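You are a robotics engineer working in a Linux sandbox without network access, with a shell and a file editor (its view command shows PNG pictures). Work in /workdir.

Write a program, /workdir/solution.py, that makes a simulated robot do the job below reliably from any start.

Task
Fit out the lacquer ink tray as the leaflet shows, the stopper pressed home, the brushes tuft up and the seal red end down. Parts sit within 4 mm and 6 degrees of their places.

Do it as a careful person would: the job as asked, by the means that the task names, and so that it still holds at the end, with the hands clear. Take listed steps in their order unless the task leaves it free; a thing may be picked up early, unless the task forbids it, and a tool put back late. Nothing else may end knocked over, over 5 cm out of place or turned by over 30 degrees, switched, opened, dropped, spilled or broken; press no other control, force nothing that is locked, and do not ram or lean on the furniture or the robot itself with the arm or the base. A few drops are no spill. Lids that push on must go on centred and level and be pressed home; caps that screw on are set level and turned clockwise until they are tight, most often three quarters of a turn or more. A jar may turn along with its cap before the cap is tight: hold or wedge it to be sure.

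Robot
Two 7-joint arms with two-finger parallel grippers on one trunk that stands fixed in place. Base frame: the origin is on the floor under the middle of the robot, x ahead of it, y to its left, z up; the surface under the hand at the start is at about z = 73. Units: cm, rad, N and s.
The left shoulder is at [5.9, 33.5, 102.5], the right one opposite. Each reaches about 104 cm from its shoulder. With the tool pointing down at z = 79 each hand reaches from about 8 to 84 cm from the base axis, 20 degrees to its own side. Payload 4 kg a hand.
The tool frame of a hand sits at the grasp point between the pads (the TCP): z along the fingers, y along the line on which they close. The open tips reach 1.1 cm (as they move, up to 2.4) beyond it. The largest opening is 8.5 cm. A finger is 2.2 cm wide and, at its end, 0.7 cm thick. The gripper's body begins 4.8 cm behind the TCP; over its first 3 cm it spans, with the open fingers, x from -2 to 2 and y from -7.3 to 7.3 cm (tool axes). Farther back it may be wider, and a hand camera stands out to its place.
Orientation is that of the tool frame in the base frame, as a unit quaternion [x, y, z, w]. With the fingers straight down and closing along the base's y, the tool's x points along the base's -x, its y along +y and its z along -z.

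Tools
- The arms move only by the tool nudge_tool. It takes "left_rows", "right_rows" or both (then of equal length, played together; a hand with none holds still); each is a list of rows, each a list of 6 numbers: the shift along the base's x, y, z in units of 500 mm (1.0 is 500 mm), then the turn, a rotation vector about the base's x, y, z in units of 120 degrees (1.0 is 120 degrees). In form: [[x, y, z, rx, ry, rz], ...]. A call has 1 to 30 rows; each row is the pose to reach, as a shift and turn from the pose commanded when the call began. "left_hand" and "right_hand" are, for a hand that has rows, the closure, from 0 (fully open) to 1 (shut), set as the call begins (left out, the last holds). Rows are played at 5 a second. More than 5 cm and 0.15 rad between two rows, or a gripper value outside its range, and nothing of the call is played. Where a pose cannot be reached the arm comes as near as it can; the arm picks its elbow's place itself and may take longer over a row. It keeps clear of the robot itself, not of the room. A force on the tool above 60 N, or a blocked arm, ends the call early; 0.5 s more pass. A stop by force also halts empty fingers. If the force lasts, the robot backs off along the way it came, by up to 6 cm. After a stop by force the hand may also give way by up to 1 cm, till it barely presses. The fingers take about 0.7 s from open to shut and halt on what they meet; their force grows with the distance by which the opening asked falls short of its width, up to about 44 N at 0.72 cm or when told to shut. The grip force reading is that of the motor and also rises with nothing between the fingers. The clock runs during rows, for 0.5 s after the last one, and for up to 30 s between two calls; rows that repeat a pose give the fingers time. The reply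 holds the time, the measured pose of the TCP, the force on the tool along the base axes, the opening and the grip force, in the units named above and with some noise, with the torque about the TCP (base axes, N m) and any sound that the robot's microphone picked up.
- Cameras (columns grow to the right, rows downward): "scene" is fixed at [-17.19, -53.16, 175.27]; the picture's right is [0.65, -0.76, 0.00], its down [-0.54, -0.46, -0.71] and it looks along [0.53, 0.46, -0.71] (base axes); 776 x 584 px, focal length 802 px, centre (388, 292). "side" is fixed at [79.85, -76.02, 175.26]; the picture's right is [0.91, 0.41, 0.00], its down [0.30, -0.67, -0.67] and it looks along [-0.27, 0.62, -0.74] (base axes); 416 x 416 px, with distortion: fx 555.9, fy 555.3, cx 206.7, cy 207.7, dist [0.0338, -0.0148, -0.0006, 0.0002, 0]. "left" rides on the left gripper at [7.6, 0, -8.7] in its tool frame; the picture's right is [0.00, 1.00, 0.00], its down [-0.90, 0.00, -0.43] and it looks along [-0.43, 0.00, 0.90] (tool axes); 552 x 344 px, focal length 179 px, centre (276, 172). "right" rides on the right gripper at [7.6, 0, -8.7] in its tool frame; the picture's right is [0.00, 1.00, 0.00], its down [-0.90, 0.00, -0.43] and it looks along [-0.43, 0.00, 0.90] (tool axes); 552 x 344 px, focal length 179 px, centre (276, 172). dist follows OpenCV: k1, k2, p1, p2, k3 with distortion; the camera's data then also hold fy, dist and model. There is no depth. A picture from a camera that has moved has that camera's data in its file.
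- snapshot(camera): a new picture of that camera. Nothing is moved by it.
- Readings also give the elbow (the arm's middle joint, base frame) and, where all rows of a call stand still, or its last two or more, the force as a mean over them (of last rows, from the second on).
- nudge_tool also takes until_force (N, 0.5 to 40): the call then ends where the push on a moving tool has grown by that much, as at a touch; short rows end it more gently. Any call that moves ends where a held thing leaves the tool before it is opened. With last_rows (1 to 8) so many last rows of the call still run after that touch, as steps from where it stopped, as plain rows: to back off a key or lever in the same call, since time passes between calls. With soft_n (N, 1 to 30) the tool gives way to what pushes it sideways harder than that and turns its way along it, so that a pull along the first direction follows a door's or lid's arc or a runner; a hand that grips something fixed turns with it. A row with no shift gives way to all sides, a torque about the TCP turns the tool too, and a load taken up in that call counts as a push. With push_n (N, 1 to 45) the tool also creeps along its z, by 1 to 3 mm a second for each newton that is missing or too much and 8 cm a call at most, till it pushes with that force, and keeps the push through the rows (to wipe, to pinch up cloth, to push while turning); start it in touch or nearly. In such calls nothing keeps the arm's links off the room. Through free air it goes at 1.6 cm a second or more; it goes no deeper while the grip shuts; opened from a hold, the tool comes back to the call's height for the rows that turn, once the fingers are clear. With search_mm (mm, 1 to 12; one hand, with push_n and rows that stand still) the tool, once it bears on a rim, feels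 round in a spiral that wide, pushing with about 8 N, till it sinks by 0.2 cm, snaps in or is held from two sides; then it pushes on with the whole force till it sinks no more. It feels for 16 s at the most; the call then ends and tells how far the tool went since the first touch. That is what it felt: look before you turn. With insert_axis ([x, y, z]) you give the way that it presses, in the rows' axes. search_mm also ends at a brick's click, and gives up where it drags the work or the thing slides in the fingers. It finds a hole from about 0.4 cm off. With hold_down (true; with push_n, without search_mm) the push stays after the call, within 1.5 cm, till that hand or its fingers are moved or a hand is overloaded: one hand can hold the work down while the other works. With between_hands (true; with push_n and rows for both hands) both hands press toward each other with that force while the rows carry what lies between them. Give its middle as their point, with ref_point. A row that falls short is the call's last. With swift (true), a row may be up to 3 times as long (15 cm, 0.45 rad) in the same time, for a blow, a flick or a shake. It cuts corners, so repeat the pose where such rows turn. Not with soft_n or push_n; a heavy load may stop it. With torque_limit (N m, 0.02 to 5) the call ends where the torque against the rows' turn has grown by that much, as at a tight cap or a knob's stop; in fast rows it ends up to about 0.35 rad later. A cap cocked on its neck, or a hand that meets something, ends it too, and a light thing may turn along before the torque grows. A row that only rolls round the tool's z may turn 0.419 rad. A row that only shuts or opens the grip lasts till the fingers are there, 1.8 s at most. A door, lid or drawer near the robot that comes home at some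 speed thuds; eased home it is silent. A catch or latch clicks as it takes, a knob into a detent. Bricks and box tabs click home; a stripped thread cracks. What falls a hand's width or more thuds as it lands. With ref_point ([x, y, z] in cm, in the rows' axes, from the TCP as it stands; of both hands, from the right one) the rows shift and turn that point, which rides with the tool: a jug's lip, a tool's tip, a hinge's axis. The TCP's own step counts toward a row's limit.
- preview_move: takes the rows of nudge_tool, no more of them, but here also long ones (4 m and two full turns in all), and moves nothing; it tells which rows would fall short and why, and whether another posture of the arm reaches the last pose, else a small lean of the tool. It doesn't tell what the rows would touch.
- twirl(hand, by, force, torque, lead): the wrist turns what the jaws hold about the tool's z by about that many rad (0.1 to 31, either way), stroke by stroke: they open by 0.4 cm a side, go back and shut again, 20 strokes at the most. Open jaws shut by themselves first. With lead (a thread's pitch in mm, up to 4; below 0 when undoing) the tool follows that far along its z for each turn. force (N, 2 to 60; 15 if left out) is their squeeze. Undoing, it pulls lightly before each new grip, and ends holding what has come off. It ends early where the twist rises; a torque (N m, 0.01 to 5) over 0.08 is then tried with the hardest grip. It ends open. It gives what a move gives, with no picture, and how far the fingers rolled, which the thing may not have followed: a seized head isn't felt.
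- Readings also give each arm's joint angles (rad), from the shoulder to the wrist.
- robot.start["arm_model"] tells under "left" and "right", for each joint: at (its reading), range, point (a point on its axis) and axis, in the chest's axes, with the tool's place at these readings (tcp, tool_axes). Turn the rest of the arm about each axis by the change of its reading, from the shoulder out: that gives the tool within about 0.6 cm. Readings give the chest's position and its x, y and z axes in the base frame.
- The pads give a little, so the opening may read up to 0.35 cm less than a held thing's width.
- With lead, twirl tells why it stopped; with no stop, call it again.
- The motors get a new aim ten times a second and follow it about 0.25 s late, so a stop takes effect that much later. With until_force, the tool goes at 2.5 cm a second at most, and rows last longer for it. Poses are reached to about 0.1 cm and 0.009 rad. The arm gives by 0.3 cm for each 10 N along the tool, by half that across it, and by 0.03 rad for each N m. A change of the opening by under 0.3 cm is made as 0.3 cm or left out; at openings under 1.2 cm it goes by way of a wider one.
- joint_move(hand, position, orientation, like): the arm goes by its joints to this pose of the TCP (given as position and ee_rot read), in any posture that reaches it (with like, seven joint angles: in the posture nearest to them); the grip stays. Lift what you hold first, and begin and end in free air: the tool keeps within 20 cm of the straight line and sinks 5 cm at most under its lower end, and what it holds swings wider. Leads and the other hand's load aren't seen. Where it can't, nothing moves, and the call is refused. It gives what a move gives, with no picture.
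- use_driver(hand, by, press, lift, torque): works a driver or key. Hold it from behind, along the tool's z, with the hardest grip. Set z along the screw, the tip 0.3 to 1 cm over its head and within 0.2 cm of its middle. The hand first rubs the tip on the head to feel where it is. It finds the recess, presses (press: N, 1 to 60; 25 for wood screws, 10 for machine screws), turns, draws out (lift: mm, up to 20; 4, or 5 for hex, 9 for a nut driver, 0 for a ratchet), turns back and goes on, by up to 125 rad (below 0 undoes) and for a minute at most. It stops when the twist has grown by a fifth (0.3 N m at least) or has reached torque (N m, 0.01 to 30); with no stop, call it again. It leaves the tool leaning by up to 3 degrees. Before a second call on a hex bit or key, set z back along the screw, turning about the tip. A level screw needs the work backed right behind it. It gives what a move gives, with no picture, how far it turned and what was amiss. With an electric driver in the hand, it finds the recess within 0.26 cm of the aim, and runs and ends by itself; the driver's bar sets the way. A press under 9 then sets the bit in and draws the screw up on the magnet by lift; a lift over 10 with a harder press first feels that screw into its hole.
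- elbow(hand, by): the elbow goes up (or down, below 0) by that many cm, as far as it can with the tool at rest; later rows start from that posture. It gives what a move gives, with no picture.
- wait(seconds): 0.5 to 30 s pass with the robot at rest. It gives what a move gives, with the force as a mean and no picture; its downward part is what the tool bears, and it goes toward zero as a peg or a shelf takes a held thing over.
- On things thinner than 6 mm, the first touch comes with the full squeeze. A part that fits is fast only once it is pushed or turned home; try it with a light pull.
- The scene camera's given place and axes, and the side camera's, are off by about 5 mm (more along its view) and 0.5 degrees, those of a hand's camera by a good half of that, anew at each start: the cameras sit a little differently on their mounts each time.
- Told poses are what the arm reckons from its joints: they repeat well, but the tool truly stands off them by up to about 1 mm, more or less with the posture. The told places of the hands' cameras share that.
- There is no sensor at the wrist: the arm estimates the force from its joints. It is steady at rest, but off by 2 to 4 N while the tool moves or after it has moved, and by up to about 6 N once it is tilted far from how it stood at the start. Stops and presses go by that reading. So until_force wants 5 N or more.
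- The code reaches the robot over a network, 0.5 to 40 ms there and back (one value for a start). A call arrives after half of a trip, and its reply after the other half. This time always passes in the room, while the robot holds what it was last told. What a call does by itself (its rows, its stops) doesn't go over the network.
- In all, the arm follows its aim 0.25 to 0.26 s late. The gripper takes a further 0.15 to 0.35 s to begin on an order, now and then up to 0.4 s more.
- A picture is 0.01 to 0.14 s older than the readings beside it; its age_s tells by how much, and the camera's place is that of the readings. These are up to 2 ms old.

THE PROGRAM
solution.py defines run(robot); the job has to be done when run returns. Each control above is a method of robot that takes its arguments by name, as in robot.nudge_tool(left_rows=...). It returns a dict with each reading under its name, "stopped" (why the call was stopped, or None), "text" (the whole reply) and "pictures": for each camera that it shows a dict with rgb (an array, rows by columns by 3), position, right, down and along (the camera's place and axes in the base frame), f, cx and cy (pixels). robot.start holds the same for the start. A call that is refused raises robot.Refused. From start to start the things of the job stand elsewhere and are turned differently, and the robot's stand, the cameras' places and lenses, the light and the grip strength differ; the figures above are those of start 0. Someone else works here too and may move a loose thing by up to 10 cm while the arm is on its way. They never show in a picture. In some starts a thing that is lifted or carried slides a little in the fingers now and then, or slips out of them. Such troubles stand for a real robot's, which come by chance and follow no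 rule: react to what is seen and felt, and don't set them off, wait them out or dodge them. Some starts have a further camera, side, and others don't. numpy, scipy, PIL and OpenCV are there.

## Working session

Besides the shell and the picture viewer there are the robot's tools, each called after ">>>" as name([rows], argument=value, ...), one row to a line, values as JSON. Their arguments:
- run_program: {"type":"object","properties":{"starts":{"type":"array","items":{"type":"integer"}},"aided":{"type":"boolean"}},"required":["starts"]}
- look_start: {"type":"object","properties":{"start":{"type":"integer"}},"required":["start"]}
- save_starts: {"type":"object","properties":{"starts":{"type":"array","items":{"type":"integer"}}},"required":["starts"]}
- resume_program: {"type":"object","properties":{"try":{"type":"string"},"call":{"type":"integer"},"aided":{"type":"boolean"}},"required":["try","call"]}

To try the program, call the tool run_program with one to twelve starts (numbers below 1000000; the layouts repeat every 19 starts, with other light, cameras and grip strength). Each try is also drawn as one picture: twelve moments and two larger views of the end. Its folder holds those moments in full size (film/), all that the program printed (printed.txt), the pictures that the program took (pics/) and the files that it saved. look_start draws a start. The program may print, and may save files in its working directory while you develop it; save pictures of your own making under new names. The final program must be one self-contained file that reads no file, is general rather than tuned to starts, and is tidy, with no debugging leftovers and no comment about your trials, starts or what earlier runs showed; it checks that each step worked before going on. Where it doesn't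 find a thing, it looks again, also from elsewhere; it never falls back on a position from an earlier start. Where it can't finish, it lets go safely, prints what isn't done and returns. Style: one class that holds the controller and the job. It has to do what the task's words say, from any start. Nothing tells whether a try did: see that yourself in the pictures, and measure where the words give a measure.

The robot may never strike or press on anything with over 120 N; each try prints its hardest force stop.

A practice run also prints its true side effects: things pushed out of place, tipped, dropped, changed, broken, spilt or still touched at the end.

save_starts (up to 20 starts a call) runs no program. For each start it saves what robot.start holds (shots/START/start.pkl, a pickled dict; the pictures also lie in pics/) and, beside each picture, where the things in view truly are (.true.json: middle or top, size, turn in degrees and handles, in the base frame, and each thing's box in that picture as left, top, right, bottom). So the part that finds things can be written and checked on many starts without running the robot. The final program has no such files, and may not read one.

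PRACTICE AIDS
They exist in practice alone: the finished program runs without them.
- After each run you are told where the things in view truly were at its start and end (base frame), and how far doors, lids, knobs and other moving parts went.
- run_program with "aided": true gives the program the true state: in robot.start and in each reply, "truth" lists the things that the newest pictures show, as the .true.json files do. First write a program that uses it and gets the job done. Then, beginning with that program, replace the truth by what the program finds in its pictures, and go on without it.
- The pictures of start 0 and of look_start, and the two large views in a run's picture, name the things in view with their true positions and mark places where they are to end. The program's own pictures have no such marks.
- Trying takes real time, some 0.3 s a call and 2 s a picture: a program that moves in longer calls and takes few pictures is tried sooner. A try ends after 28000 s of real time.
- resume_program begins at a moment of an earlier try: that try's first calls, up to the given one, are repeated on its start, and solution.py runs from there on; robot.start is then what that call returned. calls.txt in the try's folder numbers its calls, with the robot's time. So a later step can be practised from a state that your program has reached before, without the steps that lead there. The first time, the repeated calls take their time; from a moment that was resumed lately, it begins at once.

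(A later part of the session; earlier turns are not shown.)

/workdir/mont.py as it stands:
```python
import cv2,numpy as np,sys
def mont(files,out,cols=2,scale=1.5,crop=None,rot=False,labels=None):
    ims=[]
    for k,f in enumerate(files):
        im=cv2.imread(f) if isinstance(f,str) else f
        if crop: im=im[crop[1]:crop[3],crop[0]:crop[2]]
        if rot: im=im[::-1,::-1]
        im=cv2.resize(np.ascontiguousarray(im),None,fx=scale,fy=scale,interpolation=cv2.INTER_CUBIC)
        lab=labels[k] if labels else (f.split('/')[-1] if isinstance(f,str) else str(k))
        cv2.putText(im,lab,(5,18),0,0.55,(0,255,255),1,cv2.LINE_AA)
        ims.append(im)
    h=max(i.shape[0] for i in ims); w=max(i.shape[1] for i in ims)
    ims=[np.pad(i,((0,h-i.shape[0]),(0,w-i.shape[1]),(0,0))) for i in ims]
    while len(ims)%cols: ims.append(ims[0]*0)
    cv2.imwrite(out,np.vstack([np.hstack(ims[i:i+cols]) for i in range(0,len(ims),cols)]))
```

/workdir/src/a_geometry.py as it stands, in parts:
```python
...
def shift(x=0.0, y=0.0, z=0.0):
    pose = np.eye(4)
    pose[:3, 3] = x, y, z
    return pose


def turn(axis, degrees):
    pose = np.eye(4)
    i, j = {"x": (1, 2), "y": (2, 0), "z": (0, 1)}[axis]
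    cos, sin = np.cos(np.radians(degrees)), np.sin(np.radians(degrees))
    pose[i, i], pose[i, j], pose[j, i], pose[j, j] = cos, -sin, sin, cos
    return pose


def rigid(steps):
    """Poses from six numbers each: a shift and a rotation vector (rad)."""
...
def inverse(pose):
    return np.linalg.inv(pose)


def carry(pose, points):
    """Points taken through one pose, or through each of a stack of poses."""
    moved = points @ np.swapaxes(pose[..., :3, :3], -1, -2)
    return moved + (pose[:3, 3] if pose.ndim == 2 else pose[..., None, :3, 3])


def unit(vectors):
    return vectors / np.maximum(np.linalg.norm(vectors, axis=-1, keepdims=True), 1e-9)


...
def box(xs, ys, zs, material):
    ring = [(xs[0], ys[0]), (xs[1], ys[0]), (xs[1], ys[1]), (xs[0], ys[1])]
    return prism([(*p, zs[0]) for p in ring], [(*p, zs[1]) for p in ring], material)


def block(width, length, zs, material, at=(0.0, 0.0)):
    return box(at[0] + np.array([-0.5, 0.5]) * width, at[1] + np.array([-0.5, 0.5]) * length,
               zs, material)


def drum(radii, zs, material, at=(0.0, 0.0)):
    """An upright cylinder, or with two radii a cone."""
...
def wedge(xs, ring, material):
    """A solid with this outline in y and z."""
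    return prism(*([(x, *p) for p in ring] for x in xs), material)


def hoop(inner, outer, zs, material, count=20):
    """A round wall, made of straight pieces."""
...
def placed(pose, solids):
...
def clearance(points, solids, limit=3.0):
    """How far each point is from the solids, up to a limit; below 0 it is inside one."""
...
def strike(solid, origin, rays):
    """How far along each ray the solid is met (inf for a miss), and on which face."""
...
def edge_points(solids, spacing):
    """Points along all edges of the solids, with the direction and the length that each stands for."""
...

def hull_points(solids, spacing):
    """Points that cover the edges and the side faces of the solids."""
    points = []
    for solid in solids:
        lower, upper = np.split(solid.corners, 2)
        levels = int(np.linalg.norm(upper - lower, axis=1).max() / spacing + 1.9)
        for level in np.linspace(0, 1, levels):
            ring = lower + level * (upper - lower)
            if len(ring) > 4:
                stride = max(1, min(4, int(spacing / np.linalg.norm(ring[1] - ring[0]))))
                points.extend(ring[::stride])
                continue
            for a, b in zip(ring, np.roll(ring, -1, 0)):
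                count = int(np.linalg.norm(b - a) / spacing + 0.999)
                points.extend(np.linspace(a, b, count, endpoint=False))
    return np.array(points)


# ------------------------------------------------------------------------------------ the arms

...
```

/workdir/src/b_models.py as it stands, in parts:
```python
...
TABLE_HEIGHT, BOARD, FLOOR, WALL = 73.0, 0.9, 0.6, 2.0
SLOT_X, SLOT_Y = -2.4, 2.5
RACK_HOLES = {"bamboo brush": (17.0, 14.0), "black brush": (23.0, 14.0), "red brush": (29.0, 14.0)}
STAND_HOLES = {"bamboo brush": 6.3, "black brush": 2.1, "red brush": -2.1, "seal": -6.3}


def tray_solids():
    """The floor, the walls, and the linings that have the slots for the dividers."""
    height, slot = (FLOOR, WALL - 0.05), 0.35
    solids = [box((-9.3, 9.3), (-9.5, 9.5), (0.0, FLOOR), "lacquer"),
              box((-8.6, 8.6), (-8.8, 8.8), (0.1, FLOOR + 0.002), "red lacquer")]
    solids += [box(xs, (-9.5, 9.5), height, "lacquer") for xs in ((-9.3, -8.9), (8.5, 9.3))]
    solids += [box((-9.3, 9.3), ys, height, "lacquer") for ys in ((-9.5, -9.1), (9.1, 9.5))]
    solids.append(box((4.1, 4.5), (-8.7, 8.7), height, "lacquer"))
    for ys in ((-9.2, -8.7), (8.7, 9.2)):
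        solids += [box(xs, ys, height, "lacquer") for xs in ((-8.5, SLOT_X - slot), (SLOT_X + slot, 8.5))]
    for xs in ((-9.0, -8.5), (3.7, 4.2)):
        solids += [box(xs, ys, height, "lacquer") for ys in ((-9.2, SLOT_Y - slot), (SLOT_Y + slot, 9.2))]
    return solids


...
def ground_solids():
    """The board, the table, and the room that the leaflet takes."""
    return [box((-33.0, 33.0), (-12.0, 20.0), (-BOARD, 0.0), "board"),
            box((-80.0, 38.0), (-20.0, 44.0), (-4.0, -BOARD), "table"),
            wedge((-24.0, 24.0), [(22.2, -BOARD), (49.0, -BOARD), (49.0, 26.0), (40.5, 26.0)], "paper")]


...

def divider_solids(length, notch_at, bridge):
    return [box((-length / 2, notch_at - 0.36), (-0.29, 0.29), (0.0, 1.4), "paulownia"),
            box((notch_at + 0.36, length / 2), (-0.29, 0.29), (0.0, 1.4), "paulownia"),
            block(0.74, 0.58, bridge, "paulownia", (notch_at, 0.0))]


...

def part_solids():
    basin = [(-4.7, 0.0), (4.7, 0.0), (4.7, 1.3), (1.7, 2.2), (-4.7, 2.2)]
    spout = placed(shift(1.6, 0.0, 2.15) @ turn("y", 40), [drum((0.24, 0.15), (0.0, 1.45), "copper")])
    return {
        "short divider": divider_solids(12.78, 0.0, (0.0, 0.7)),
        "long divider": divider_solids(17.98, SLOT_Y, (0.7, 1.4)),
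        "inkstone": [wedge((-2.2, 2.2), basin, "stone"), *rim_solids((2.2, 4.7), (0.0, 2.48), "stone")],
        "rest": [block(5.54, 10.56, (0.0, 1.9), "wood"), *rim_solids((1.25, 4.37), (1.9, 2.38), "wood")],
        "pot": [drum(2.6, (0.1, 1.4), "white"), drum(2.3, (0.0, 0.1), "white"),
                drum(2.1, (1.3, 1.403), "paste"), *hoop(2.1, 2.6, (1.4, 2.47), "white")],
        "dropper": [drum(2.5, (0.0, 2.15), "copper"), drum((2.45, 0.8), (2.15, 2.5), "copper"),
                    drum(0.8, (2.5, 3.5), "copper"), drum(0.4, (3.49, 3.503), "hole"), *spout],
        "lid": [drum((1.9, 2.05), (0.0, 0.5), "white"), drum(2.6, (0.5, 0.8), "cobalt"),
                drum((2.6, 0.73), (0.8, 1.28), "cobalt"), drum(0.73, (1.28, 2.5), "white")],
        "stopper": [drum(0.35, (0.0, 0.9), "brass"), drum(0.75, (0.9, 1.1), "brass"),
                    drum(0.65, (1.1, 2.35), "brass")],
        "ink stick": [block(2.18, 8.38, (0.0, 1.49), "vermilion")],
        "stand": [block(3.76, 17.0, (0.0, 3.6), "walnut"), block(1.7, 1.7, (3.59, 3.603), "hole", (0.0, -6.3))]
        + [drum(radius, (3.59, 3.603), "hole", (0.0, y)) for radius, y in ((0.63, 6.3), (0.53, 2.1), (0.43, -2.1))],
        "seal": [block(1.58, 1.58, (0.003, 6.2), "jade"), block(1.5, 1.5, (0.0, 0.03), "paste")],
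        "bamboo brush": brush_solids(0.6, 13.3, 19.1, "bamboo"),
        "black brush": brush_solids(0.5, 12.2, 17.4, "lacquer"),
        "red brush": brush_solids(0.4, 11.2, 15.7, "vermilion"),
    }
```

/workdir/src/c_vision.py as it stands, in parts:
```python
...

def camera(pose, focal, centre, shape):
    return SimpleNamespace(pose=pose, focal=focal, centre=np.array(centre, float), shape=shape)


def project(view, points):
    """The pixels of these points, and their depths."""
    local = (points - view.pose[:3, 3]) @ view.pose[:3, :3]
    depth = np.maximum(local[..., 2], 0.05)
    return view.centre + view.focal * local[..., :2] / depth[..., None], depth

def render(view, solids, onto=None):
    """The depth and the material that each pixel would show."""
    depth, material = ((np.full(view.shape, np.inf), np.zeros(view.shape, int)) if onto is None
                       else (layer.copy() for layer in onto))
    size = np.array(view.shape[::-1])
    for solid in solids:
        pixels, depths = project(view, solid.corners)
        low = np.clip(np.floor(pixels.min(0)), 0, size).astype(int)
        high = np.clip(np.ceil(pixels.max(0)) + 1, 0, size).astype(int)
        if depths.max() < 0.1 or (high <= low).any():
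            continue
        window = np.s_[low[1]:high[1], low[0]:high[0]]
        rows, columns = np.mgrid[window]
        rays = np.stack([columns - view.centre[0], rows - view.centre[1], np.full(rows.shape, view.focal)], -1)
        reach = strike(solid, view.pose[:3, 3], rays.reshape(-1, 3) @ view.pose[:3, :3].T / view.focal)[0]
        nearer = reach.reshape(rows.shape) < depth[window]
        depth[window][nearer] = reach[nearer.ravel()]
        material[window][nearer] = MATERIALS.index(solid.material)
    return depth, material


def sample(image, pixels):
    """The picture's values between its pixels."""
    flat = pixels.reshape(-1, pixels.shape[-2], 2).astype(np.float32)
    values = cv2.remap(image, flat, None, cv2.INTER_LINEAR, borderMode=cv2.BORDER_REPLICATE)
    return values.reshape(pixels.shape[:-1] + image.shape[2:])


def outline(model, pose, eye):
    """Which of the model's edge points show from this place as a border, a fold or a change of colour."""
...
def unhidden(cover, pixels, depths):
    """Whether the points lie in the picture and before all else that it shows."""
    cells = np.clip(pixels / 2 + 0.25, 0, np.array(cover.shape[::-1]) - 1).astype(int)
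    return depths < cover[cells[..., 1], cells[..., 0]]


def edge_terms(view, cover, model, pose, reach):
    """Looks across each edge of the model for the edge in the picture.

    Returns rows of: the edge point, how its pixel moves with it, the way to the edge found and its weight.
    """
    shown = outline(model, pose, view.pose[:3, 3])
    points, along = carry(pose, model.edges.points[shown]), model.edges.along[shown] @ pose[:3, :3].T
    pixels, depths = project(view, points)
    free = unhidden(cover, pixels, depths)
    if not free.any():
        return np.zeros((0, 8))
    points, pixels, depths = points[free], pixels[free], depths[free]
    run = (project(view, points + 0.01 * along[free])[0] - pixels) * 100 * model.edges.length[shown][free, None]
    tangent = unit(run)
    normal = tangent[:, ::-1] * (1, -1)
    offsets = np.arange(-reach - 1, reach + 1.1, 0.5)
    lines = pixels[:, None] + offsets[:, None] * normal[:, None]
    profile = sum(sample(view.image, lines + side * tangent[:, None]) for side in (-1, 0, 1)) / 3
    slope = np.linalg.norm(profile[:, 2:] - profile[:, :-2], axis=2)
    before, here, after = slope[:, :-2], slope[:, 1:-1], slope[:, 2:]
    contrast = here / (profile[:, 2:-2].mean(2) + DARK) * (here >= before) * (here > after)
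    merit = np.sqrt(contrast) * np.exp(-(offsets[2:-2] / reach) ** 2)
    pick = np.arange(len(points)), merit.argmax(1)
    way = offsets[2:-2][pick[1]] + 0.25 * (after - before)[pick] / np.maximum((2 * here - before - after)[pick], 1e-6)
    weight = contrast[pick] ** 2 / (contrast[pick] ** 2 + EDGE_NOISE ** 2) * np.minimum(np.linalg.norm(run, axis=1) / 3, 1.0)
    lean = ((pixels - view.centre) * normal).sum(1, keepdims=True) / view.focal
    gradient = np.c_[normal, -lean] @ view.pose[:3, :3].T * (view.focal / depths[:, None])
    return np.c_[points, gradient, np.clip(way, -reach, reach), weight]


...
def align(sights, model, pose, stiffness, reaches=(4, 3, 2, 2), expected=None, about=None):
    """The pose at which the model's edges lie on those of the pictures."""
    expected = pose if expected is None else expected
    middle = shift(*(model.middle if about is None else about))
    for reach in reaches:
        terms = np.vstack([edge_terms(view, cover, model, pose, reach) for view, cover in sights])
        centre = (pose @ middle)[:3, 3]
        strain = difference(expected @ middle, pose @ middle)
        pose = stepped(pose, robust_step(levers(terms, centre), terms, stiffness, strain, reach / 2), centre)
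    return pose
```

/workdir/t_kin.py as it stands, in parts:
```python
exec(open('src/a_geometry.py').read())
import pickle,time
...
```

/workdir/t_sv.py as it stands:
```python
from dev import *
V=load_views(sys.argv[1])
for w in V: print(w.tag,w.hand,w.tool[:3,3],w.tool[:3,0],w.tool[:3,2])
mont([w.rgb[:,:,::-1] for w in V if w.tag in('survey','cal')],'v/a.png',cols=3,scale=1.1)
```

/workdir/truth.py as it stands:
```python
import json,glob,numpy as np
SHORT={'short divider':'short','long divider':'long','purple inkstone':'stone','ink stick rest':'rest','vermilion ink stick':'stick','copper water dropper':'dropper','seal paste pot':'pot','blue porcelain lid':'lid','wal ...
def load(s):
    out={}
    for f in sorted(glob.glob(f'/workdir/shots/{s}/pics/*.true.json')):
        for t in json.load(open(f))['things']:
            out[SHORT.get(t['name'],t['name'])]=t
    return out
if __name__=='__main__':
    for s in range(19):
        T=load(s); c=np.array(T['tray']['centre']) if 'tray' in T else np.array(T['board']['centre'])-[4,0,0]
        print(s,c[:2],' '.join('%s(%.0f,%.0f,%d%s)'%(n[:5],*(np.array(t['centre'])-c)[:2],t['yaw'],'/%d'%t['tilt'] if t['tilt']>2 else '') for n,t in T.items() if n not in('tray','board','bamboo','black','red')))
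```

```bash
cd /workdir && python - <<'E'
import re
a=open('src/a_geometry.py').read()
i=a.index('def hull_points'); j=a.index('# ------------------------------------------------------------------------------------ the arms')
a=a[:i]+'''def face_points(solids, spacing):
    """Points spread evenly over the outside of the solids, with their normals and materials."""
    rows = []
    for solid in solids:
        lower, upper = np.split(solid.corners, 2)
        sides = np.stack([lower, np.roll(lower, -1, 0), np.roll(upper, -1, 0), upper], 1)
        for ring, normal in zip([*sides, upper, lower], solid.normals):
            rows += [[*ring[0], *(b - ring[0]), *(c - b), *normal, MATERIALS.index(solid.material)]
                     for b, c in zip(ring[1:], ring[2:])]
    rows = np.array(rows)
    counts = np.linalg.norm(np.cross(rows[:, 3:6], rows[:, 6:9]), axis=1) / (2 * spacing ** 2)
    numbers = np.arange(int(counts.sum())) + 0.5
    pick = np.searchsorted(counts.cumsum(), numbers)
    rows, out = rows[pick], np.sqrt((counts.cumsum()[pick] - numbers) / counts[pick])[:, None]
    points = rows[:, :3] + out * (rows[:, 3:6] + (numbers * 0.618034 % 1)[:, None] * rows[:, 6:9])
    bare = clearance(points + 0.001 * rows[:, 9:12], solids) > 0
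    return SimpleNamespace(points=points[bare], normals=rows[bare, 9:12], materials=rows[bare, 12].astype(int),
                           area=spacing ** 2)


def model_of(solids, spacing):
    corners = np.vstack([solid.corners for solid in solids])
    return SimpleNamespace(solids=solids, corners=corners, middle=(corners.min(0) + corners.max(0)) / 2,
                           size=np.ptp(corners, axis=0), edges=edge_points(solids, spacing),
                           faces=face_points(solids, spacing))


# A relief is a map of the greatest height of the solids over each cell of the working area.
CELL, RELIEF_ORIGIN, RELIEF_SHAPE = 0.1, np.array([10.0, -70.0]), np.array([1000, 1400])


def relief_of(solids, onto=None):
    relief = np.zeros(RELIEF_SHAPE, np.float32) if onto is None else onto.copy()
    for solid in solids:
        low, high = cells(solid.corners.min(0)), cells(solid.corners.max(0)) + 1
        xs, ys = (RELIEF_ORIGIN[k] + CELL * (np.arange(low[k], high[k], dtype=np.float32) + 0.5) for k in (0, 1))
        top, bottom = np.inf, -np.inf
        for (nx, ny, nz), offset in zip(solid.normals, solid.offsets):
            level = ((offset - nx * xs)[:, None] - ny * ys) / (nz if abs(nz) > 1e-4 else 1e-4)
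            top, bottom = (top, np.maximum(bottom, level)) if nz < -1e-4 else (np.minimum(top, level), bottom)
        window = relief[low[0]:high[0], low[1]:high[1]]
        window[:] = np.where(top > bottom, np.maximum(window, top), window)
    return relief


def cells(points):
    return np.clip(((points[..., :2] - RELIEF_ORIGIN) / CELL).astype(int), 0, RELIEF_SHAPE - 1)


def heights(relief, points):
    index = cells(points)
    return relief[index[..., 0], index[..., 1]]


def headroom(relief, points):
    """How far each set of points can sink before it meets the relief."""
    return (points[..., 2] - heights(relief, points)).min(-1)


def widened(relief, margin):
    """The relief with everything grown sideways by the margin, or below 0 shrunk."""
    width = 2 * round(abs(margin) / CELL) + 1
    return (cv2.dilate if margin > 0 else cv2.erode)(relief, np.ones((width, width), np.uint8))


'''+a[j:]
open('src/a_geometry.py','w').write(a)
b=open('src/b_models.py').read()
b=b.replace('[(22.2, -BOARD), (49.0, -BOARD), (49.0, 26.0), (40.5, 26.0)]','[(22.1, -BOARD), (49.0, -BOARD), (49.0, 26.0), (37.0, 26.0)]')
b=b.replace('''

def tray_solids():''','''
# How each material looks beside the board: its brightness, redness and yellowness (all logarithmic),
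# and the spreads of its brightness, saturation and hue.
COLOURS = {
    "other": (0.0, 0.1, 0.1, 0.9, 0.35, 0.3),
    "board": (0.0, 0.14, 0.19, 0.22, 0.04, 0.016),
    "table": (0.5, 0.09, 0.21, 0.25, 0.06, 0.018),
    "paper": (0.5, 0.01, 0.0, 0.4, 0.08, 0.05),
    "gripper": (-0.65, 0.01, -0.01, 0.6, 0.07, 0.08),
    "lacquer": (-1.0, 0.11, 0.01, 0.45, 0.16, 0.08),
    "red lacquer": (-0.46, 0.87, 0.09, 0.3, 0.2, 0.05),
    "beech": (0.0, 0.26, 0.39, 0.28, 0.06, 0.02),
    "paulownia": (0.25, 0.09, 0.22, 0.28, 0.05, 0.02),
    "stone": (-0.45, 0.14, -0.09, 0.45, 0.04, 0.055),
    "wood": (0.1, 0.25, 0.36, 0.5, 0.075, 0.022),
    "white": (0.36, 0.001, 0.0, 0.35, 0.05, 0.05),
    "paste": (-0.59, 1.0, 0.04, 0.25, 0.12, 0.05),
    "cobalt": (-0.25, -0.22, -0.45, 0.25, 0.13, 0.05),
    "copper": (-0.11, 0.49, 0.38, 0.42, 0.15, 0.045),
    "hole": (-1.6, 0.3, 0.15, 0.35, 0.17, 0.12),
    "brass": (-0.2, 0.23, 0.75, 0.45, 0.22, 0.04),
    "vermilion": (-0.3, 0.83, 0.17, 0.35, 0.18, 0.09),
    "walnut": (-0.65, 0.28, 0.23, 0.33, 0.09, 0.04),
    "jade": (0.05, -0.21, 0.24, 0.28, 0.05, 0.055),
    "bamboo": (0.05, 0.2, 0.47, 0.25, 0.06, 0.022),
}
MATERIALS = list(COLOURS)


def tray_solids():''',1)
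open('src/b_models.py','w').write(b)
E
cat > src/d_finder.py <<'E'


def likelihood(features, material):
    """The logarithm of how well each colour fits the material."""
    mean, spread = np.split(np.array(COLOURS[material]), 2)
    red, yellow = unit(mean[1:])
    whiten = np.array([[1, 0, 0], [0, red, yellow], [0, -yellow, red]]) / spread[:, None]
    scores = cv2.transform(features, np.c_[whiten, -whiten @ mean] / 2)
    return -3.5 * cv2.log(cv2.transform(scores * scores, np.ones((1, 4)))) - np.float32(np.log(spread.prod()))


def develop(view, board_colour):
    """Gives the view the colours of its pixels beside that of the board, and their best likelihoods."""
    view.features = view.colours + np.float32(COLOURS["board"][:3] - board_colour)
    view.best = np.max([likelihood(view.features, material) for material in MATERIALS], 0)


def sight_of(view, layers, model):
    """What a view tells about a model, given the rendered layers of everything else."""
    depths = np.stack([depth for depth, _ in layers])
    expected = np.take_along_axis(np.stack([material for _, material in layers]), depths.argmin(0)[None], 0)[0]
    cover = cv2.erode(depths.min(0), np.ones((3, 3))) + 0.3
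    cover[[0, -1]] = cover[:, [0, -1]] = 0
    sight = SimpleNamespace(view=view, cover=cover, evidence={})
    if view.features is not None:
        background = view.best - 2
        for index in np.unique(expected):
            region = cv2.resize(np.uint8(expected == index), view.shape[::-1], interpolation=cv2.INTER_NEAREST)
            region = cv2.dilate(region, np.ones((3, 3))) > 0
            background[region] = np.maximum(background[region], likelihood(view.features[region][None], MATERIALS[index])[0])
        for index in np.unique(model.faces.materials):
            sight.evidence[index] = np.clip(likelihood(view.features, MATERIALS[index]) - background, -2, 2)
    return sight


def exposed(model, pose, eye):
    """Which of the model's face points can be seen from this place."""
    eye = carry(inverse(pose), eye)
    rays = model.faces.points - eye
    shown = (rays * model.faces.normals).sum(1) < 0
    if len(model.solids) > 1:
        shown[shown] = np.min([strike(solid, eye, rays[shown])[0] for solid in model.solids], 0) > 0.995
    return shown


def witness(sight, model, pose):
    """The face and edge points that a view can tell about, for poses near this one."""
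    eye = sight.view.pose[:3, 3]
    faces, edges = exposed(model, pose, eye), outline(model, pose, eye)
    return SimpleNamespace(sight=sight, weight=20 / max(np.linalg.norm(carry(pose, model.middle) - eye), 12),
                           points=model.faces.points[faces], normals=model.faces.normals[faces],
                           materials=model.faces.materials[faces], area=model.faces.area,
                           edges=model.edges.points[edges], runs=(model.edges.along * model.edges.length[:, None])[edges])


def support(witnesses, poses):
    """For each pose: the colour evidence and its area, and the length of edges found and looked for."""
    totals = np.zeros((4, len(poses)))
    for each in witnesses:
        view, cover = each.sight.view, each.sight.cover
        if len(each.points):
            pixels, depths = project(view, each.points, poses)
            rays = unit(carry(inverse(poses), view.pose[:3, 3])[:, None] - each.points)
            area = each.weight * each.area * np.maximum((rays * each.normals).sum(-1), 0) * unhidden(cover, pixels, depths)
            for index in np.unique(each.materials):
                pick = each.materials == index
                totals[0] += (sample(each.sight.evidence[index], pixels[:, pick]) * area[:, pick]).sum(1)
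            totals[1] += area.sum(1)
        if len(each.edges):
            pixels, depths = project(view, each.edges, poses)
            run = project(view, each.edges + 0.1 * each.runs, poses)[0] - pixels
            tensor, (x, y) = sample(view.tensor, pixels), np.moveaxis(unit(run), -1, 0)
            across = tensor[..., 0] * y * y + tensor[..., 1] * x * x - 2 * tensor[..., 2] * x * y
            along = tensor[..., 0] + tensor[..., 1] - across
            length = each.weight * np.linalg.norm(each.runs, axis=1) * unhidden(cover, pixels, depths)
            totals[2] += (length * across / (across + 3 * along + EDGE_CONTRAST ** 2)).sum(1)
            totals[3] += length.sum(1)
    return totals


def merit(totals):
    return totals[0] + 1.5 * (totals[2] - 0.2 * totals[3])


def rested(model, poses, floors):
    """The poses raised or lowered until they bear on what is under them."""
    points = carry(poses, np.vstack([model.edges.points[::2], model.faces.points[::3]]))
    poses = poses.copy()
    poses[:, 2, 3] += np.clip(0, -headroom(floors[0], points), -headroom(floors[1], points))
    return poses


def polish(sights, model, pose, spread, floors=None, rounds=8):
    """Climbs to the pose that suits the pictures best, by ever narrower random trials."""
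    random, middle = np.random.default_rng(0), shift(*model.middle)
    arms = np.hypot(np.roll(model.size, 1), np.roll(model.size, 2)) / 2
    root = np.diag(np.r_[[spread] * 3, np.minimum(1.3 * spread / arms, 0.5 * spread)])
    for count in range(rounds):
        if count % 3 == 0:
            witnesses = [witness(sight, model, pose) for sight in sights]
        steps = random.standard_normal((90, 6)) @ root.T
        steps[0] = 0
        trials = pose @ middle @ rigid(steps) @ inverse(middle)
        if floors is not None:
            trials = rested(model, trials, floors)
            steps[:, :3] = (inverse(pose @ middle) @ trials @ middle)[:, :3, 3]
        elite = steps[np.argsort(-merit(support(witnesses, trials)))[:14]]
        root = np.linalg.cholesky(0.7 * elite.T @ elite / len(elite) + 0.12 * root @ root.T)
        pose = pose @ middle @ rigid(elite.mean(0)) @ inverse(middle)
    return pose


def seeds(sights, model, attitudes, ground, area, count):
    """The likeliest places for a part that lies on the ground in one of these attitudes."""
    pitch = 0.4
    grid = np.stack(np.meshgrid(*(np.arange(low, high, pitch) for low, high in area), [0.0], indexing="ij"), -1)[:, :, 0]
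    grid[..., 2] = heights(ground, grid)
    charts, best, chosen = {}, np.full(grid.shape[:2], -np.inf), np.zeros(grid.shape[:2], int)
    attitudes = [shift(*-carry(pose, model.middle)[:2], -carry(pose, model.corners)[:, 2].min()) @ pose for pose in attitudes]
    for number, attitude in enumerate(attitudes):
        points = carry(attitude, model.faces.points - 0.1 * model.faces.normals)
        weights = np.clip(model.faces.normals @ attitude[2, :3] + 0.25, 0, 1)
        keys = np.c_[np.round(points[:, 2] / 1.2).astype(int), model.faces.materials]
        reach, total = int(np.abs(points[:, :2]).max() / pitch) + 1, 0
        for level, index in np.unique(keys[weights > 0], axis=0):
            if (level, index) not in charts:
                found = [(sight, *project(sight.view, grid + (0, 0, 1.2 * level))) for sight in sights]
                charts[level, index] = np.float32(sum(
                    sample(sight.evidence[index], pixels) * unhidden(sight.cover, pixels, depths - 1) * 20 / np.maximum(depths, 12)
                    for sight, pixels, depths in found))
            kernel, pick = np.zeros((2 * reach + 1,) * 2, np.float32), (keys == (level, index)).all(1)
            np.add.at(kernel, tuple(np.round(points[pick, :2] / pitch).astype(int).T + reach), weights[pick])
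            total = total + cv2.filter2D(charts[level, index], -1, kernel, borderType=cv2.BORDER_CONSTANT)
        chosen[total > best], best = number, np.maximum(best, total)
    found = []
    for _ in range(count):
        peak = np.unravel_index(best.argmax(), best.shape)
        found.append(shift(*grid[peak]) @ attitudes[chosen[peak]])
        best[np.linalg.norm(grid[..., :2] - grid[peak][:2], axis=-1) < max(model.size[:2].max() / 3, 1.5)] = -np.inf
    return found
E
python - <<'E'
c=open('/workdir/src/c_vision.py').read()
c=c.replace('''def camera(pose, focal, centre, shape):
    return SimpleNamespace(pose=pose, focal=focal, centre=np.array(centre, float), shape=shape)


def project(view, points):
    """The pixels of these points, and their depths."""
    local = (points - view.pose[:3, 3]) @ view.pose[:3, :3]
''','''DARK, EDGE_NOISE, EDGE_CONTRAST = 0.12, 0.06, 0.07


def view_of(picture):
    """A picture with its camera, its colours and the strength of its edges in each direction."""
    told = shift(*picture["position"])
    told[:3, :3] = Rotation.from_matrix(np.array([picture[key] for key in ("right", "down", "along")]).T).as_matrix()
    image = cv2.GaussianBlur(np.float32(picture["rgb"]) / 255, (0, 0), 0.6)
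    colours = cv2.transform(np.log(image + 0.04), np.array([[1 / 3, 1 / 3, 1 / 3], [1, -1, 0], [0, 1, -1]]))
    x, y = (cv2.Sobel(np.log(image + DARK), -1, k, 1 - k) / 8 for k in (1, 0))
    return SimpleNamespace(told=told, pose=told, focal=picture["f"], shape=image.shape[:2],
                           centre=np.array([picture["cx"], picture["cy"]]) - 0.5, image=image, colours=colours,
                           tensor=np.dstack([(x * x).sum(2), (y * y).sum(2), (x * y).sum(2)]), features=None, layers={})


def project(view, points, pose=np.eye(4)):
    """The pixels of these points, and their depths."""
    local = carry(np.float32(inverse(view.pose) @ pose), np.float32(points))
''')
i=c.index('def render'); j=c.index('def sample')
c=c[:i]+'''def render(view, solids):
    """The depth and the material that the view would show, at half its resolution."""
    size = np.array(view.shape[::-1]) // 2
    depth, material = np.full(size[::-1], 999.0, np.float32), np.zeros(size[::-1], np.uint8)
    for solid in solids:
        pixels, depths = project(view, solid.corners)
        low = np.clip(np.floor(pixels.min(0) / 2), 0, size).astype(int)
        high = np.clip(np.ceil(pixels.max(0) / 2) + 1, 0, size).astype(int)
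        if depths.max() < 0.1 or (high <= low).any():
            continue
        window = np.s_[low[1]:high[1], low[0]:high[0]]
        rows, columns = 2 * np.mgrid[window] + 0.5
        rays = np.stack([columns - view.centre[0], rows - view.centre[1], np.full(rows.shape, view.focal)], -1)
        reach = strike(solid, view.pose[:3, 3], rays.reshape(-1, 3) @ view.pose[:3, :3].T / view.focal)[0]
        nearer = reach.reshape(rows.shape) < depth[window]
        depth[window][nearer] = reach[nearer.ravel()]
        material[window][nearer] = MATERIALS.index(solid.material)
    return depth, material


'''+c[j:]
c=c.replace('def edge_terms(view, cover, model, pose, reach):','def edge_terms(sight, model, pose, reach):').replace('''    shown = outline(model, pose, view.pose[:3, 3])
''','''    view = sight.view
    shown = outline(model, pose, view.pose[:3, 3])
''').replace('free = unhidden(cover, pixels, depths)','free = unhidden(sight.cover, pixels, depths)').replace('edge_terms(view, cover, model, pose, reach) for view, cover in sights','edge_terms(sight, model, pose, reach) for sight in sights')
c=c.replace('''    merit = np.sqrt(contrast) * np.exp(-(offsets[2:-2] / reach) ** 2)
    pick = np.arange(len(points)), merit.argmax(1)''','''    pick = np.arange(len(points)), (np.sqrt(contrast) * np.exp(-(offsets[2:-2] / reach) ** 2)).argmax(1)''')
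c=c.replace('''    cells = np.clip(pixels / 2 + 0.25, 0, np.array(cover.shape[::-1]) - 1).astype(int)
    return depths < cover[cells[..., 1], cells[..., 0]]''','''    return depths < sample(cover, pixels / 2 - 0.25, cv2.INTER_NEAREST)''').replace('def sample(image, pixels):','def sample(image, pixels, blend=cv2.INTER_LINEAR):').replace('None, cv2.INTER_LINEAR, borderMode','None, blend, borderMode')
open('/workdir/src/c_vision.py','w').write(c)
a=open('/workdir/src/a_geometry.py').read()
a=a.replace('''    moved = points @ np.swapaxes(pose[..., :3, :3], -1, -2)
    return moved + (pose[:3, 3] if pose.ndim == 2 else pose[..., None, :3, 3])''','''    moved = points @ np.swapaxes(pose[..., :3, :3], -1, -2)
    return moved + (pose[:, None, :3, 3] if pose.ndim > 2 and points.ndim > 1 else pose[..., :3, 3])''')
open('/workdir/src/a_geometry.py','w').write(a)
E
mkdir -p old && mv t_bias.py t_cal.py t_dims*.py t_kin.py t_ov*.py t_prof*.py t_leaf*.py t_col.py t_sv.py base.py exp1.py exp2.py exp3.py old/ && cp dev.py old/dev_old.py
```

```text
(no output)
```

```bash
cd /workdir && cat > src/b_models.py.new <<'E'
E
rm src/b_models.py.new
python - <<'E'
b=open('/workdir/src/b_models.py').read()
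i=b.index('def part_solids')
b=b[:i]+'''def pinch(width, xs, zs, yaw=0, span=(-9.0, 30.0)):
    """Two sides of a part that the pads can take: this rectangle, with the pads kept within the span of z."""
    return SimpleNamespace(width=width, xs=xs, zs=zs, frame=turn("z", yaw), span=span)


def kit():
    """The tray and its parts, in the order in which they are looked for.

    A part has its seat in the frame of its host, goes in by its depth, and is the same after
    1 / turns of a full turn. It can lie in any of its attitudes, the usual one first, and is easily
    taken for its twins. The fingers should take it near its balance point, the more so the heavier it is.
    """
    def part(solids, host, seat, depth, turns, pinches, attitudes=(), twins=(), heft=0.15, balance=None, spacing=0.3):
        model = model_of(solids, spacing)
        middle = shift(*model.middle)
        return SimpleNamespace(
            **vars(model), host=host, seat=seat, depth=depth, pinches=pinches, heft=heft,
            symmetries=np.array([turn("z", 360 * k / turns) for k in range(turns)]), attitudes=[np.eye(4), *attitudes],
            twins=[middle @ twin @ inverse(middle) for twin in twins],
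            balance=model.middle if balance is None else np.array([0.0, 0.0, balance]))

    def divider(length, notch_at, bridge, seat, turns):
        solids = [box((-length / 2, notch_at - 0.36), (-0.29, 0.29), (0.0, 1.4), "paulownia"),
                  box((notch_at + 0.36, length / 2), (-0.29, 0.29), (0.0, 1.4), "paulownia"),
                  block(0.74, 0.58, bridge, "paulownia", (notch_at, 0.0))]
        return part(solids, "tray", seat, 1.4, turns, [pinch(0.6, (-length / 2, length / 2), (0.0, 1.4))],
                    [turn("x", 90)], flips, heft=0.3)

    def dish(floor, inner, zs, material, seat_x, turns, **more):
        walls = [box(xs, (-5.28, 5.28), zs, material) for xs in ((-2.77, -inner[0]), (inner[0], 2.77))]
        walls += [box((-inner[0], inner[0]), ys, zs, material) for ys in ((-5.28, -inner[1]), (inner[1], 5.28))]
        return part([floor, *walls], "tray", shift(seat_x, -3.25, FLOOR), 1.4, turns,
                    [pinch(5.58, (-5.28, 5.28), (0.0, zs[1]), 90)], spacing=0.4, **more)

    def brush(radius, ferrule, length, material, seat_y):
        belly = ferrule + 1.3 + (length - ferrule - 1.3) * 0.4
        solids = [drum(radius, (0.0, ferrule), material), drum(radius + 0.04, (ferrule, ferrule + 1.3), "lacquer"),
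                  drum(radius, (ferrule + 1.3, belly), "white"), drum((radius, 0.08), (belly, length), "white")]
        return part(solids, "stand", shift(0, seat_y, 3.6 - HOLE_DEPTH), HOLE_DEPTH, 24,
                    [pinch(2 * radius, (0.0, 0.0), (0.0, ferrule), span=(0.0, ferrule))], [turn("y", 90)],
                    balance=6.0, spacing=0.45)

    flips = [turn(axis, 180) for axis in "zxy"]
    basin = wedge((-2.2, 2.2), [(-4.7, 0.0), (4.7, 0.0), (4.7, 1.3), (1.7, 2.2), (-4.7, 2.2)], "stone")
    spout = placed(shift(1.6, 0.0, 2.15) @ turn("y", 40), [drum((0.24, 0.15), (0.0, 1.45), "copper")])
    holes = [block(1.7, 1.7, (3.59, 3.603), "hole", (0.0, -6.3))]
    holes += [drum(radius, (3.59, 3.603), "hole", (0.0, y)) for radius, y in ((0.63, 6.3), (0.53, 2.1), (0.43, -2.1))]
    return {
        "tray": part(tray_solids(), None, None, 0.0, 1, [], spacing=0.5),
        "stand": part([block(3.76, 17.0, (0.0, 3.6), "walnut"), *holes], "tray", shift(6.5, 0, FLOOR), 1.4, 1,
                      [pinch(3.8, (-8.5, 8.5), (0.0, 3.6), 90)], twins=flips[:1], heft=0.5, spacing=0.4),
        "inkstone": dish(basin, (2.2, 4.7), (0.0, 2.48), "stone", 0.8, 1, twins=flips[:1], heft=1.2),
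        "rest": dish(block(5.54, 10.56, (0.0, 1.9), "wood"), (1.25, 4.37), (1.9, 2.38), "wood", -5.6, 2, heft=0.5),
        "pot": part([drum(2.6, (0.1, 1.4), "white"), drum(2.3, (0.0, 0.1), "white"), drum(2.1, (1.3, 1.403), "paste"),
                     *hoop(2.1, 2.6, (1.4, 2.47), "white")], "tray", shift(-5.6, 5.75, FLOOR), 1.4, 24,
                    [pinch(5.2, (0.0, 0.0), (0.1, 2.47))], heft=0.5),
        "lid": part([drum((1.9, 2.05), (0.0, 0.5), "white"), drum(2.6, (0.5, 0.8), "cobalt"),
                     drum((2.6, 0.73), (0.8, 1.28), "cobalt"), drum(0.73, (1.28, 2.5), "white")],
                    "pot", shift(z=1.97), 0.5, 24, [pinch(1.48, (0.0, 0.0), (1.3, 2.5), span=(1.35, 30.0))], heft=0.5),
        "dropper": part([drum(2.5, (0.0, 2.15), "copper"), drum((2.45, 0.8), (2.15, 2.5), "copper"),
                         drum(0.8, (2.5, 3.5), "copper"), drum(0.4, (3.49, 3.503), "hole"), *spout],
                        "tray", shift(0.8, 5.75, FLOOR), 1.4, 1,
                        [pinch(1.6, (0.0, 0.0), (2.5, 3.5), yaw, (2.6, 30.0)) for yaw in (0, -20, 20, -40, 40)],
                        heft=0.5, balance=2.0, spacing=0.25),
        "seal": part([block(1.58, 1.58, (0.003, 6.2), "jade"), block(1.5, 1.5, (0.0, 0.03), "paste")],
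                     "stand", shift(0, -6.3, 3.6 - HOLE_DEPTH), HOLE_DEPTH, 4, [pinch(1.6, (-0.8, 0.8), (0.0, 6.2))],
                     [turn("y", 90)], flips[1:2], spacing=0.25),
        "ink stick": part([block(2.18, 8.38, (0.0, 1.49), "vermilion")], "rest", shift(z=1.9), 0.5, 1,
                          [pinch(2.2, (-4.19, 4.19), (0.0, 1.49), 90)], [turn("y", 90)], flips, heft=0.3),
        "bamboo brush": brush(0.6, 13.3, 19.1, "bamboo", 6.3),
        "black brush": brush(0.5, 12.2, 17.4, "lacquer", 2.1),
        "red brush": brush(0.4, 11.2, 15.7, "vermilion", -2.1),
        "long divider": divider(17.98, SLOT_Y, (0.7, 1.4), shift(SLOT_X, 0, FLOOR) @ turn("z", 90), 1),
        "short divider": divider(12.78, 0.0, (0.0, 0.7), shift(SLOT_X, SLOT_Y, FLOOR), 2),
        "stopper": part([drum(0.35, (0.0, 0.9), "brass"), drum(0.75, (0.9, 1.1), "brass"), drum(0.65, (1.1, 2.35), "brass")],
                        "dropper", shift(z=2.6), 0.9, 24, [pinch(1.3, (0.0, 0.0), (1.3, 2.1), span=(1.0, 30.0))],
                        [turn("y", -94)], flips[1:2], balance=1.7, spacing=0.14),
    }
'''
i=b.index('def divider_solids'); j=b.index('def pinch')
b=b[:i]+b[j:]
b=b.replace('''RACK_HOLES = {"bamboo brush": (17.0, 14.0), "black brush": (23.0, 14.0), "red brush": (29.0, 14.0)}
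STAND_HOLES = {"bamboo brush": 6.3, "black brush": 2.1, "red brush": -2.1, "seal": -6.3}
''','HOLE_DEPTH = 2.8\n')
open('/workdir/src/b_models.py','w').write(b)
E
cat > dev.py <<'E'
import pickle,time,sys,glob,os
os.environ.setdefault('OMP_NUM_THREADS','1'); os.environ.setdefault('OPENBLAS_NUM_THREADS','1')
from truth import SHORT,load as load_truth
from mont import mont
for f in sorted(glob.glob('/workdir/src/*.py')): exec(compile(open(f).read(),f,'exec'))
cv2.setNumThreads(1)
np.set_printoptions(precision=2,suppress=True,linewidth=200)
NAME={'short':'short divider','long':'long divider','stone':'inkstone','stick':'ink stick','bamboo':'bamboo brush','black':'black brush','red':'red brush','ink tray':'tray'}
def nm(n): n=SHORT.get(n,n); return NAME.get(n,n)
def toolpose(r,h):
    T=shift(*r[h+'_position']); T[:3,:3]=Rotation.from_quat(r[h+'_ee_rot']).as_matrix(); return T
def mkview(v,k=0):
    w=view_of(v['pic']); w.rgb=v['pic']['rgb']; w.hand=v['cam']; w.tag=v['tag']; w.number=k
    w.tool=toolpose(v['read'],w.hand); w.gap=v['read'][w.hand+'_finger_gap']; w.truth={nm(t['name']):t for t in v['truth'] or []}; w.read=v['read']
    return w
def load_raw(run): return pickle.load(open(f'/workdir/runs/{run}/views.pkl','rb'))
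def load_views(run): return [mkview(v,k) for k,v in enumerate(load_raw(run)['views'])]
def tpose(t): return shift(t['centre'][0],t['centre'][1],t['foot_top_z'][0])@turn('z',t['yaw'])
def overlay(w,items,box=None,s=4,gain=0.7,pad=12):
    P=[]
    for model,pose in items:
        sh=outline(model,pose,w.pose[:3,3]); P.append(project(w,carry(pose,model.edges.points[sh]))[0])
    P=np.vstack(P)
    if box is None:
        lo=np.clip(P.min(0)-pad,0,[540,330]).astype(int); hi=np.clip(P.max(0)+pad,lo+8,[552,344]).astype(int); box=(*lo,*hi)
    im=w.rgb[box[1]:box[3],box[0]:box[2],::-1]
    if s>20: s=s/max(im.shape[:2])
    im=cv2.resize((255*(im/255.)**gain).astype(np.uint8),None,fx=s,fy=s,interpolation=cv2.INTER_CUBIC)
    for p in (P-box[:2]+0.5)*s-0.5:
        if abs(p).max()<5000: cv2.circle(im,(int(round(p[0])),int(round(p[1]))),1,(0,255,0),-1)
    return im
E
python - <<'E'
import sys; sys.path.insert(0,'/workdir')
from dev import *
t=time.time(); K=kit(); print(time.time()-t)
for n,p in K.items(): print(n,len(p.faces.points),len(p.edges.points),p.middle,p.size)
V=load_views('005_start0'); w=V[0]
for n,t in V[2].truth.items(): print(n,t['centre'],t['size'],t['yaw'],t['tilt'],t['foot_top_z'])
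E
```

```text
0.09461617469787598
tray 4028 1908 [0.   0.   0.97] [18.6  19.    1.95]
stand 1733 316 [0.  0.  1.8] [ 3.76 17.    3.6 ]
inkstone 1324 619 [0.   0.   1.24] [ 5.54 10.56  2.48]
rest 1279 544 [0.   0.   1.19] [ 5.54 10.56  2.38]
pot 1076 1152 [0.   0.   1.24] [5.23 5.23 2.47]
lid 645 688 [0.   0.   1.25] [5.22 5.22 2.5 ]
dropper 1272 867 [0.07 0.   1.75] [5.16 5.02 3.5 ]
seal 710 180 [0.  0.  3.1] [1.58 1.58 6.2 ]
ink stick 755 164 [0.   0.   0.74] [2.18 8.38 1.49]
bamboo brush 345 816 [0.   0.   9.55] [ 1.29  1.29 19.1 ]
black brush 263 768 [0.  0.  8.7] [ 1.09  1.09 17.4 ]
red brush 190 688 [0.   0.   7.85] [ 0.89  0.89 15.7 ]
long divider 808 320 [0.  0.  0.7] [17.98  0.58  1.4 ]
short divider 578 252 [0.  0.  0.7] [12.78  0.58  1.4 ]
stopper 588 480 [0.   0.   1.18] [1.51 1.51 2.35]
short divider [65.0, 7.0, 74.6] [12.8, 0.6, 1.4] -90.0 0 [73.9, 75.3]
long divider [69.0, 7.0, 74.6] [18.0, 0.6, 1.4] -90.0 0 [73.9, 75.3]
inkstone [42.8, 23.3, 75.1] [5.6, 10.6, 2.5] 104.0 0 [73.9, 76.4]
rest [54.9, 26.5, 75.1] [5.6, 10.6, 2.4] -26.0 0 [73.9, 76.3]
ink stick [68.5, 27.2, 74.6] [2.2, 8.4, 1.5] -150.0 0 [73.9, 75.4]
dropper [60.9, 38.8, 75.6] [5.2, 5.0, 3.5] 118.0 0 [73.9, 77.4]
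pot [47.0, -19.0, 75.1] [5.2, 5.2, 2.5] 77.0 0 [73.9, 76.4]
lid [71.9, -19.2, 74.9] [5.2, 5.2, 2.6] -88.0 23 [72.7, 77.2]
stand [50.0, -8.0, 75.7] [3.8, 17.0, 3.6] -90.0 0 [73.9, 77.5]
bamboo brush [65.0, -10.0, 83.8] [1.3, 1.3, 19.1] -90.0 0 [74.3, 93.4]
black brush [65.0, -16.0, 83.0] [1.1, 1.1, 17.4] -90.0 0 [74.3, 91.7]
red brush [65.0, -22.0, 82.1] [0.9, 0.9, 15.7] -90.0 0 [74.3, 90.0]
seal [57.2, -21.2, 77.0] [1.6, 1.6, 6.2] -158.0 0 [73.9, 80.1]
stopper [69.3, 38.1, 74.6] [1.5, 1.5, 2.4] 3.0 94 [73.7, 75.6]
ink tray leaflet [82.8, 7.0, 86.3] [42.0, 19.3, 26.5] -90.0 0 [73.0, 99.5]
board [55.0, 7.0, 75.0] [66.0, 32.0, 4.1] -90.0 0 [73.0, 77.1]
```

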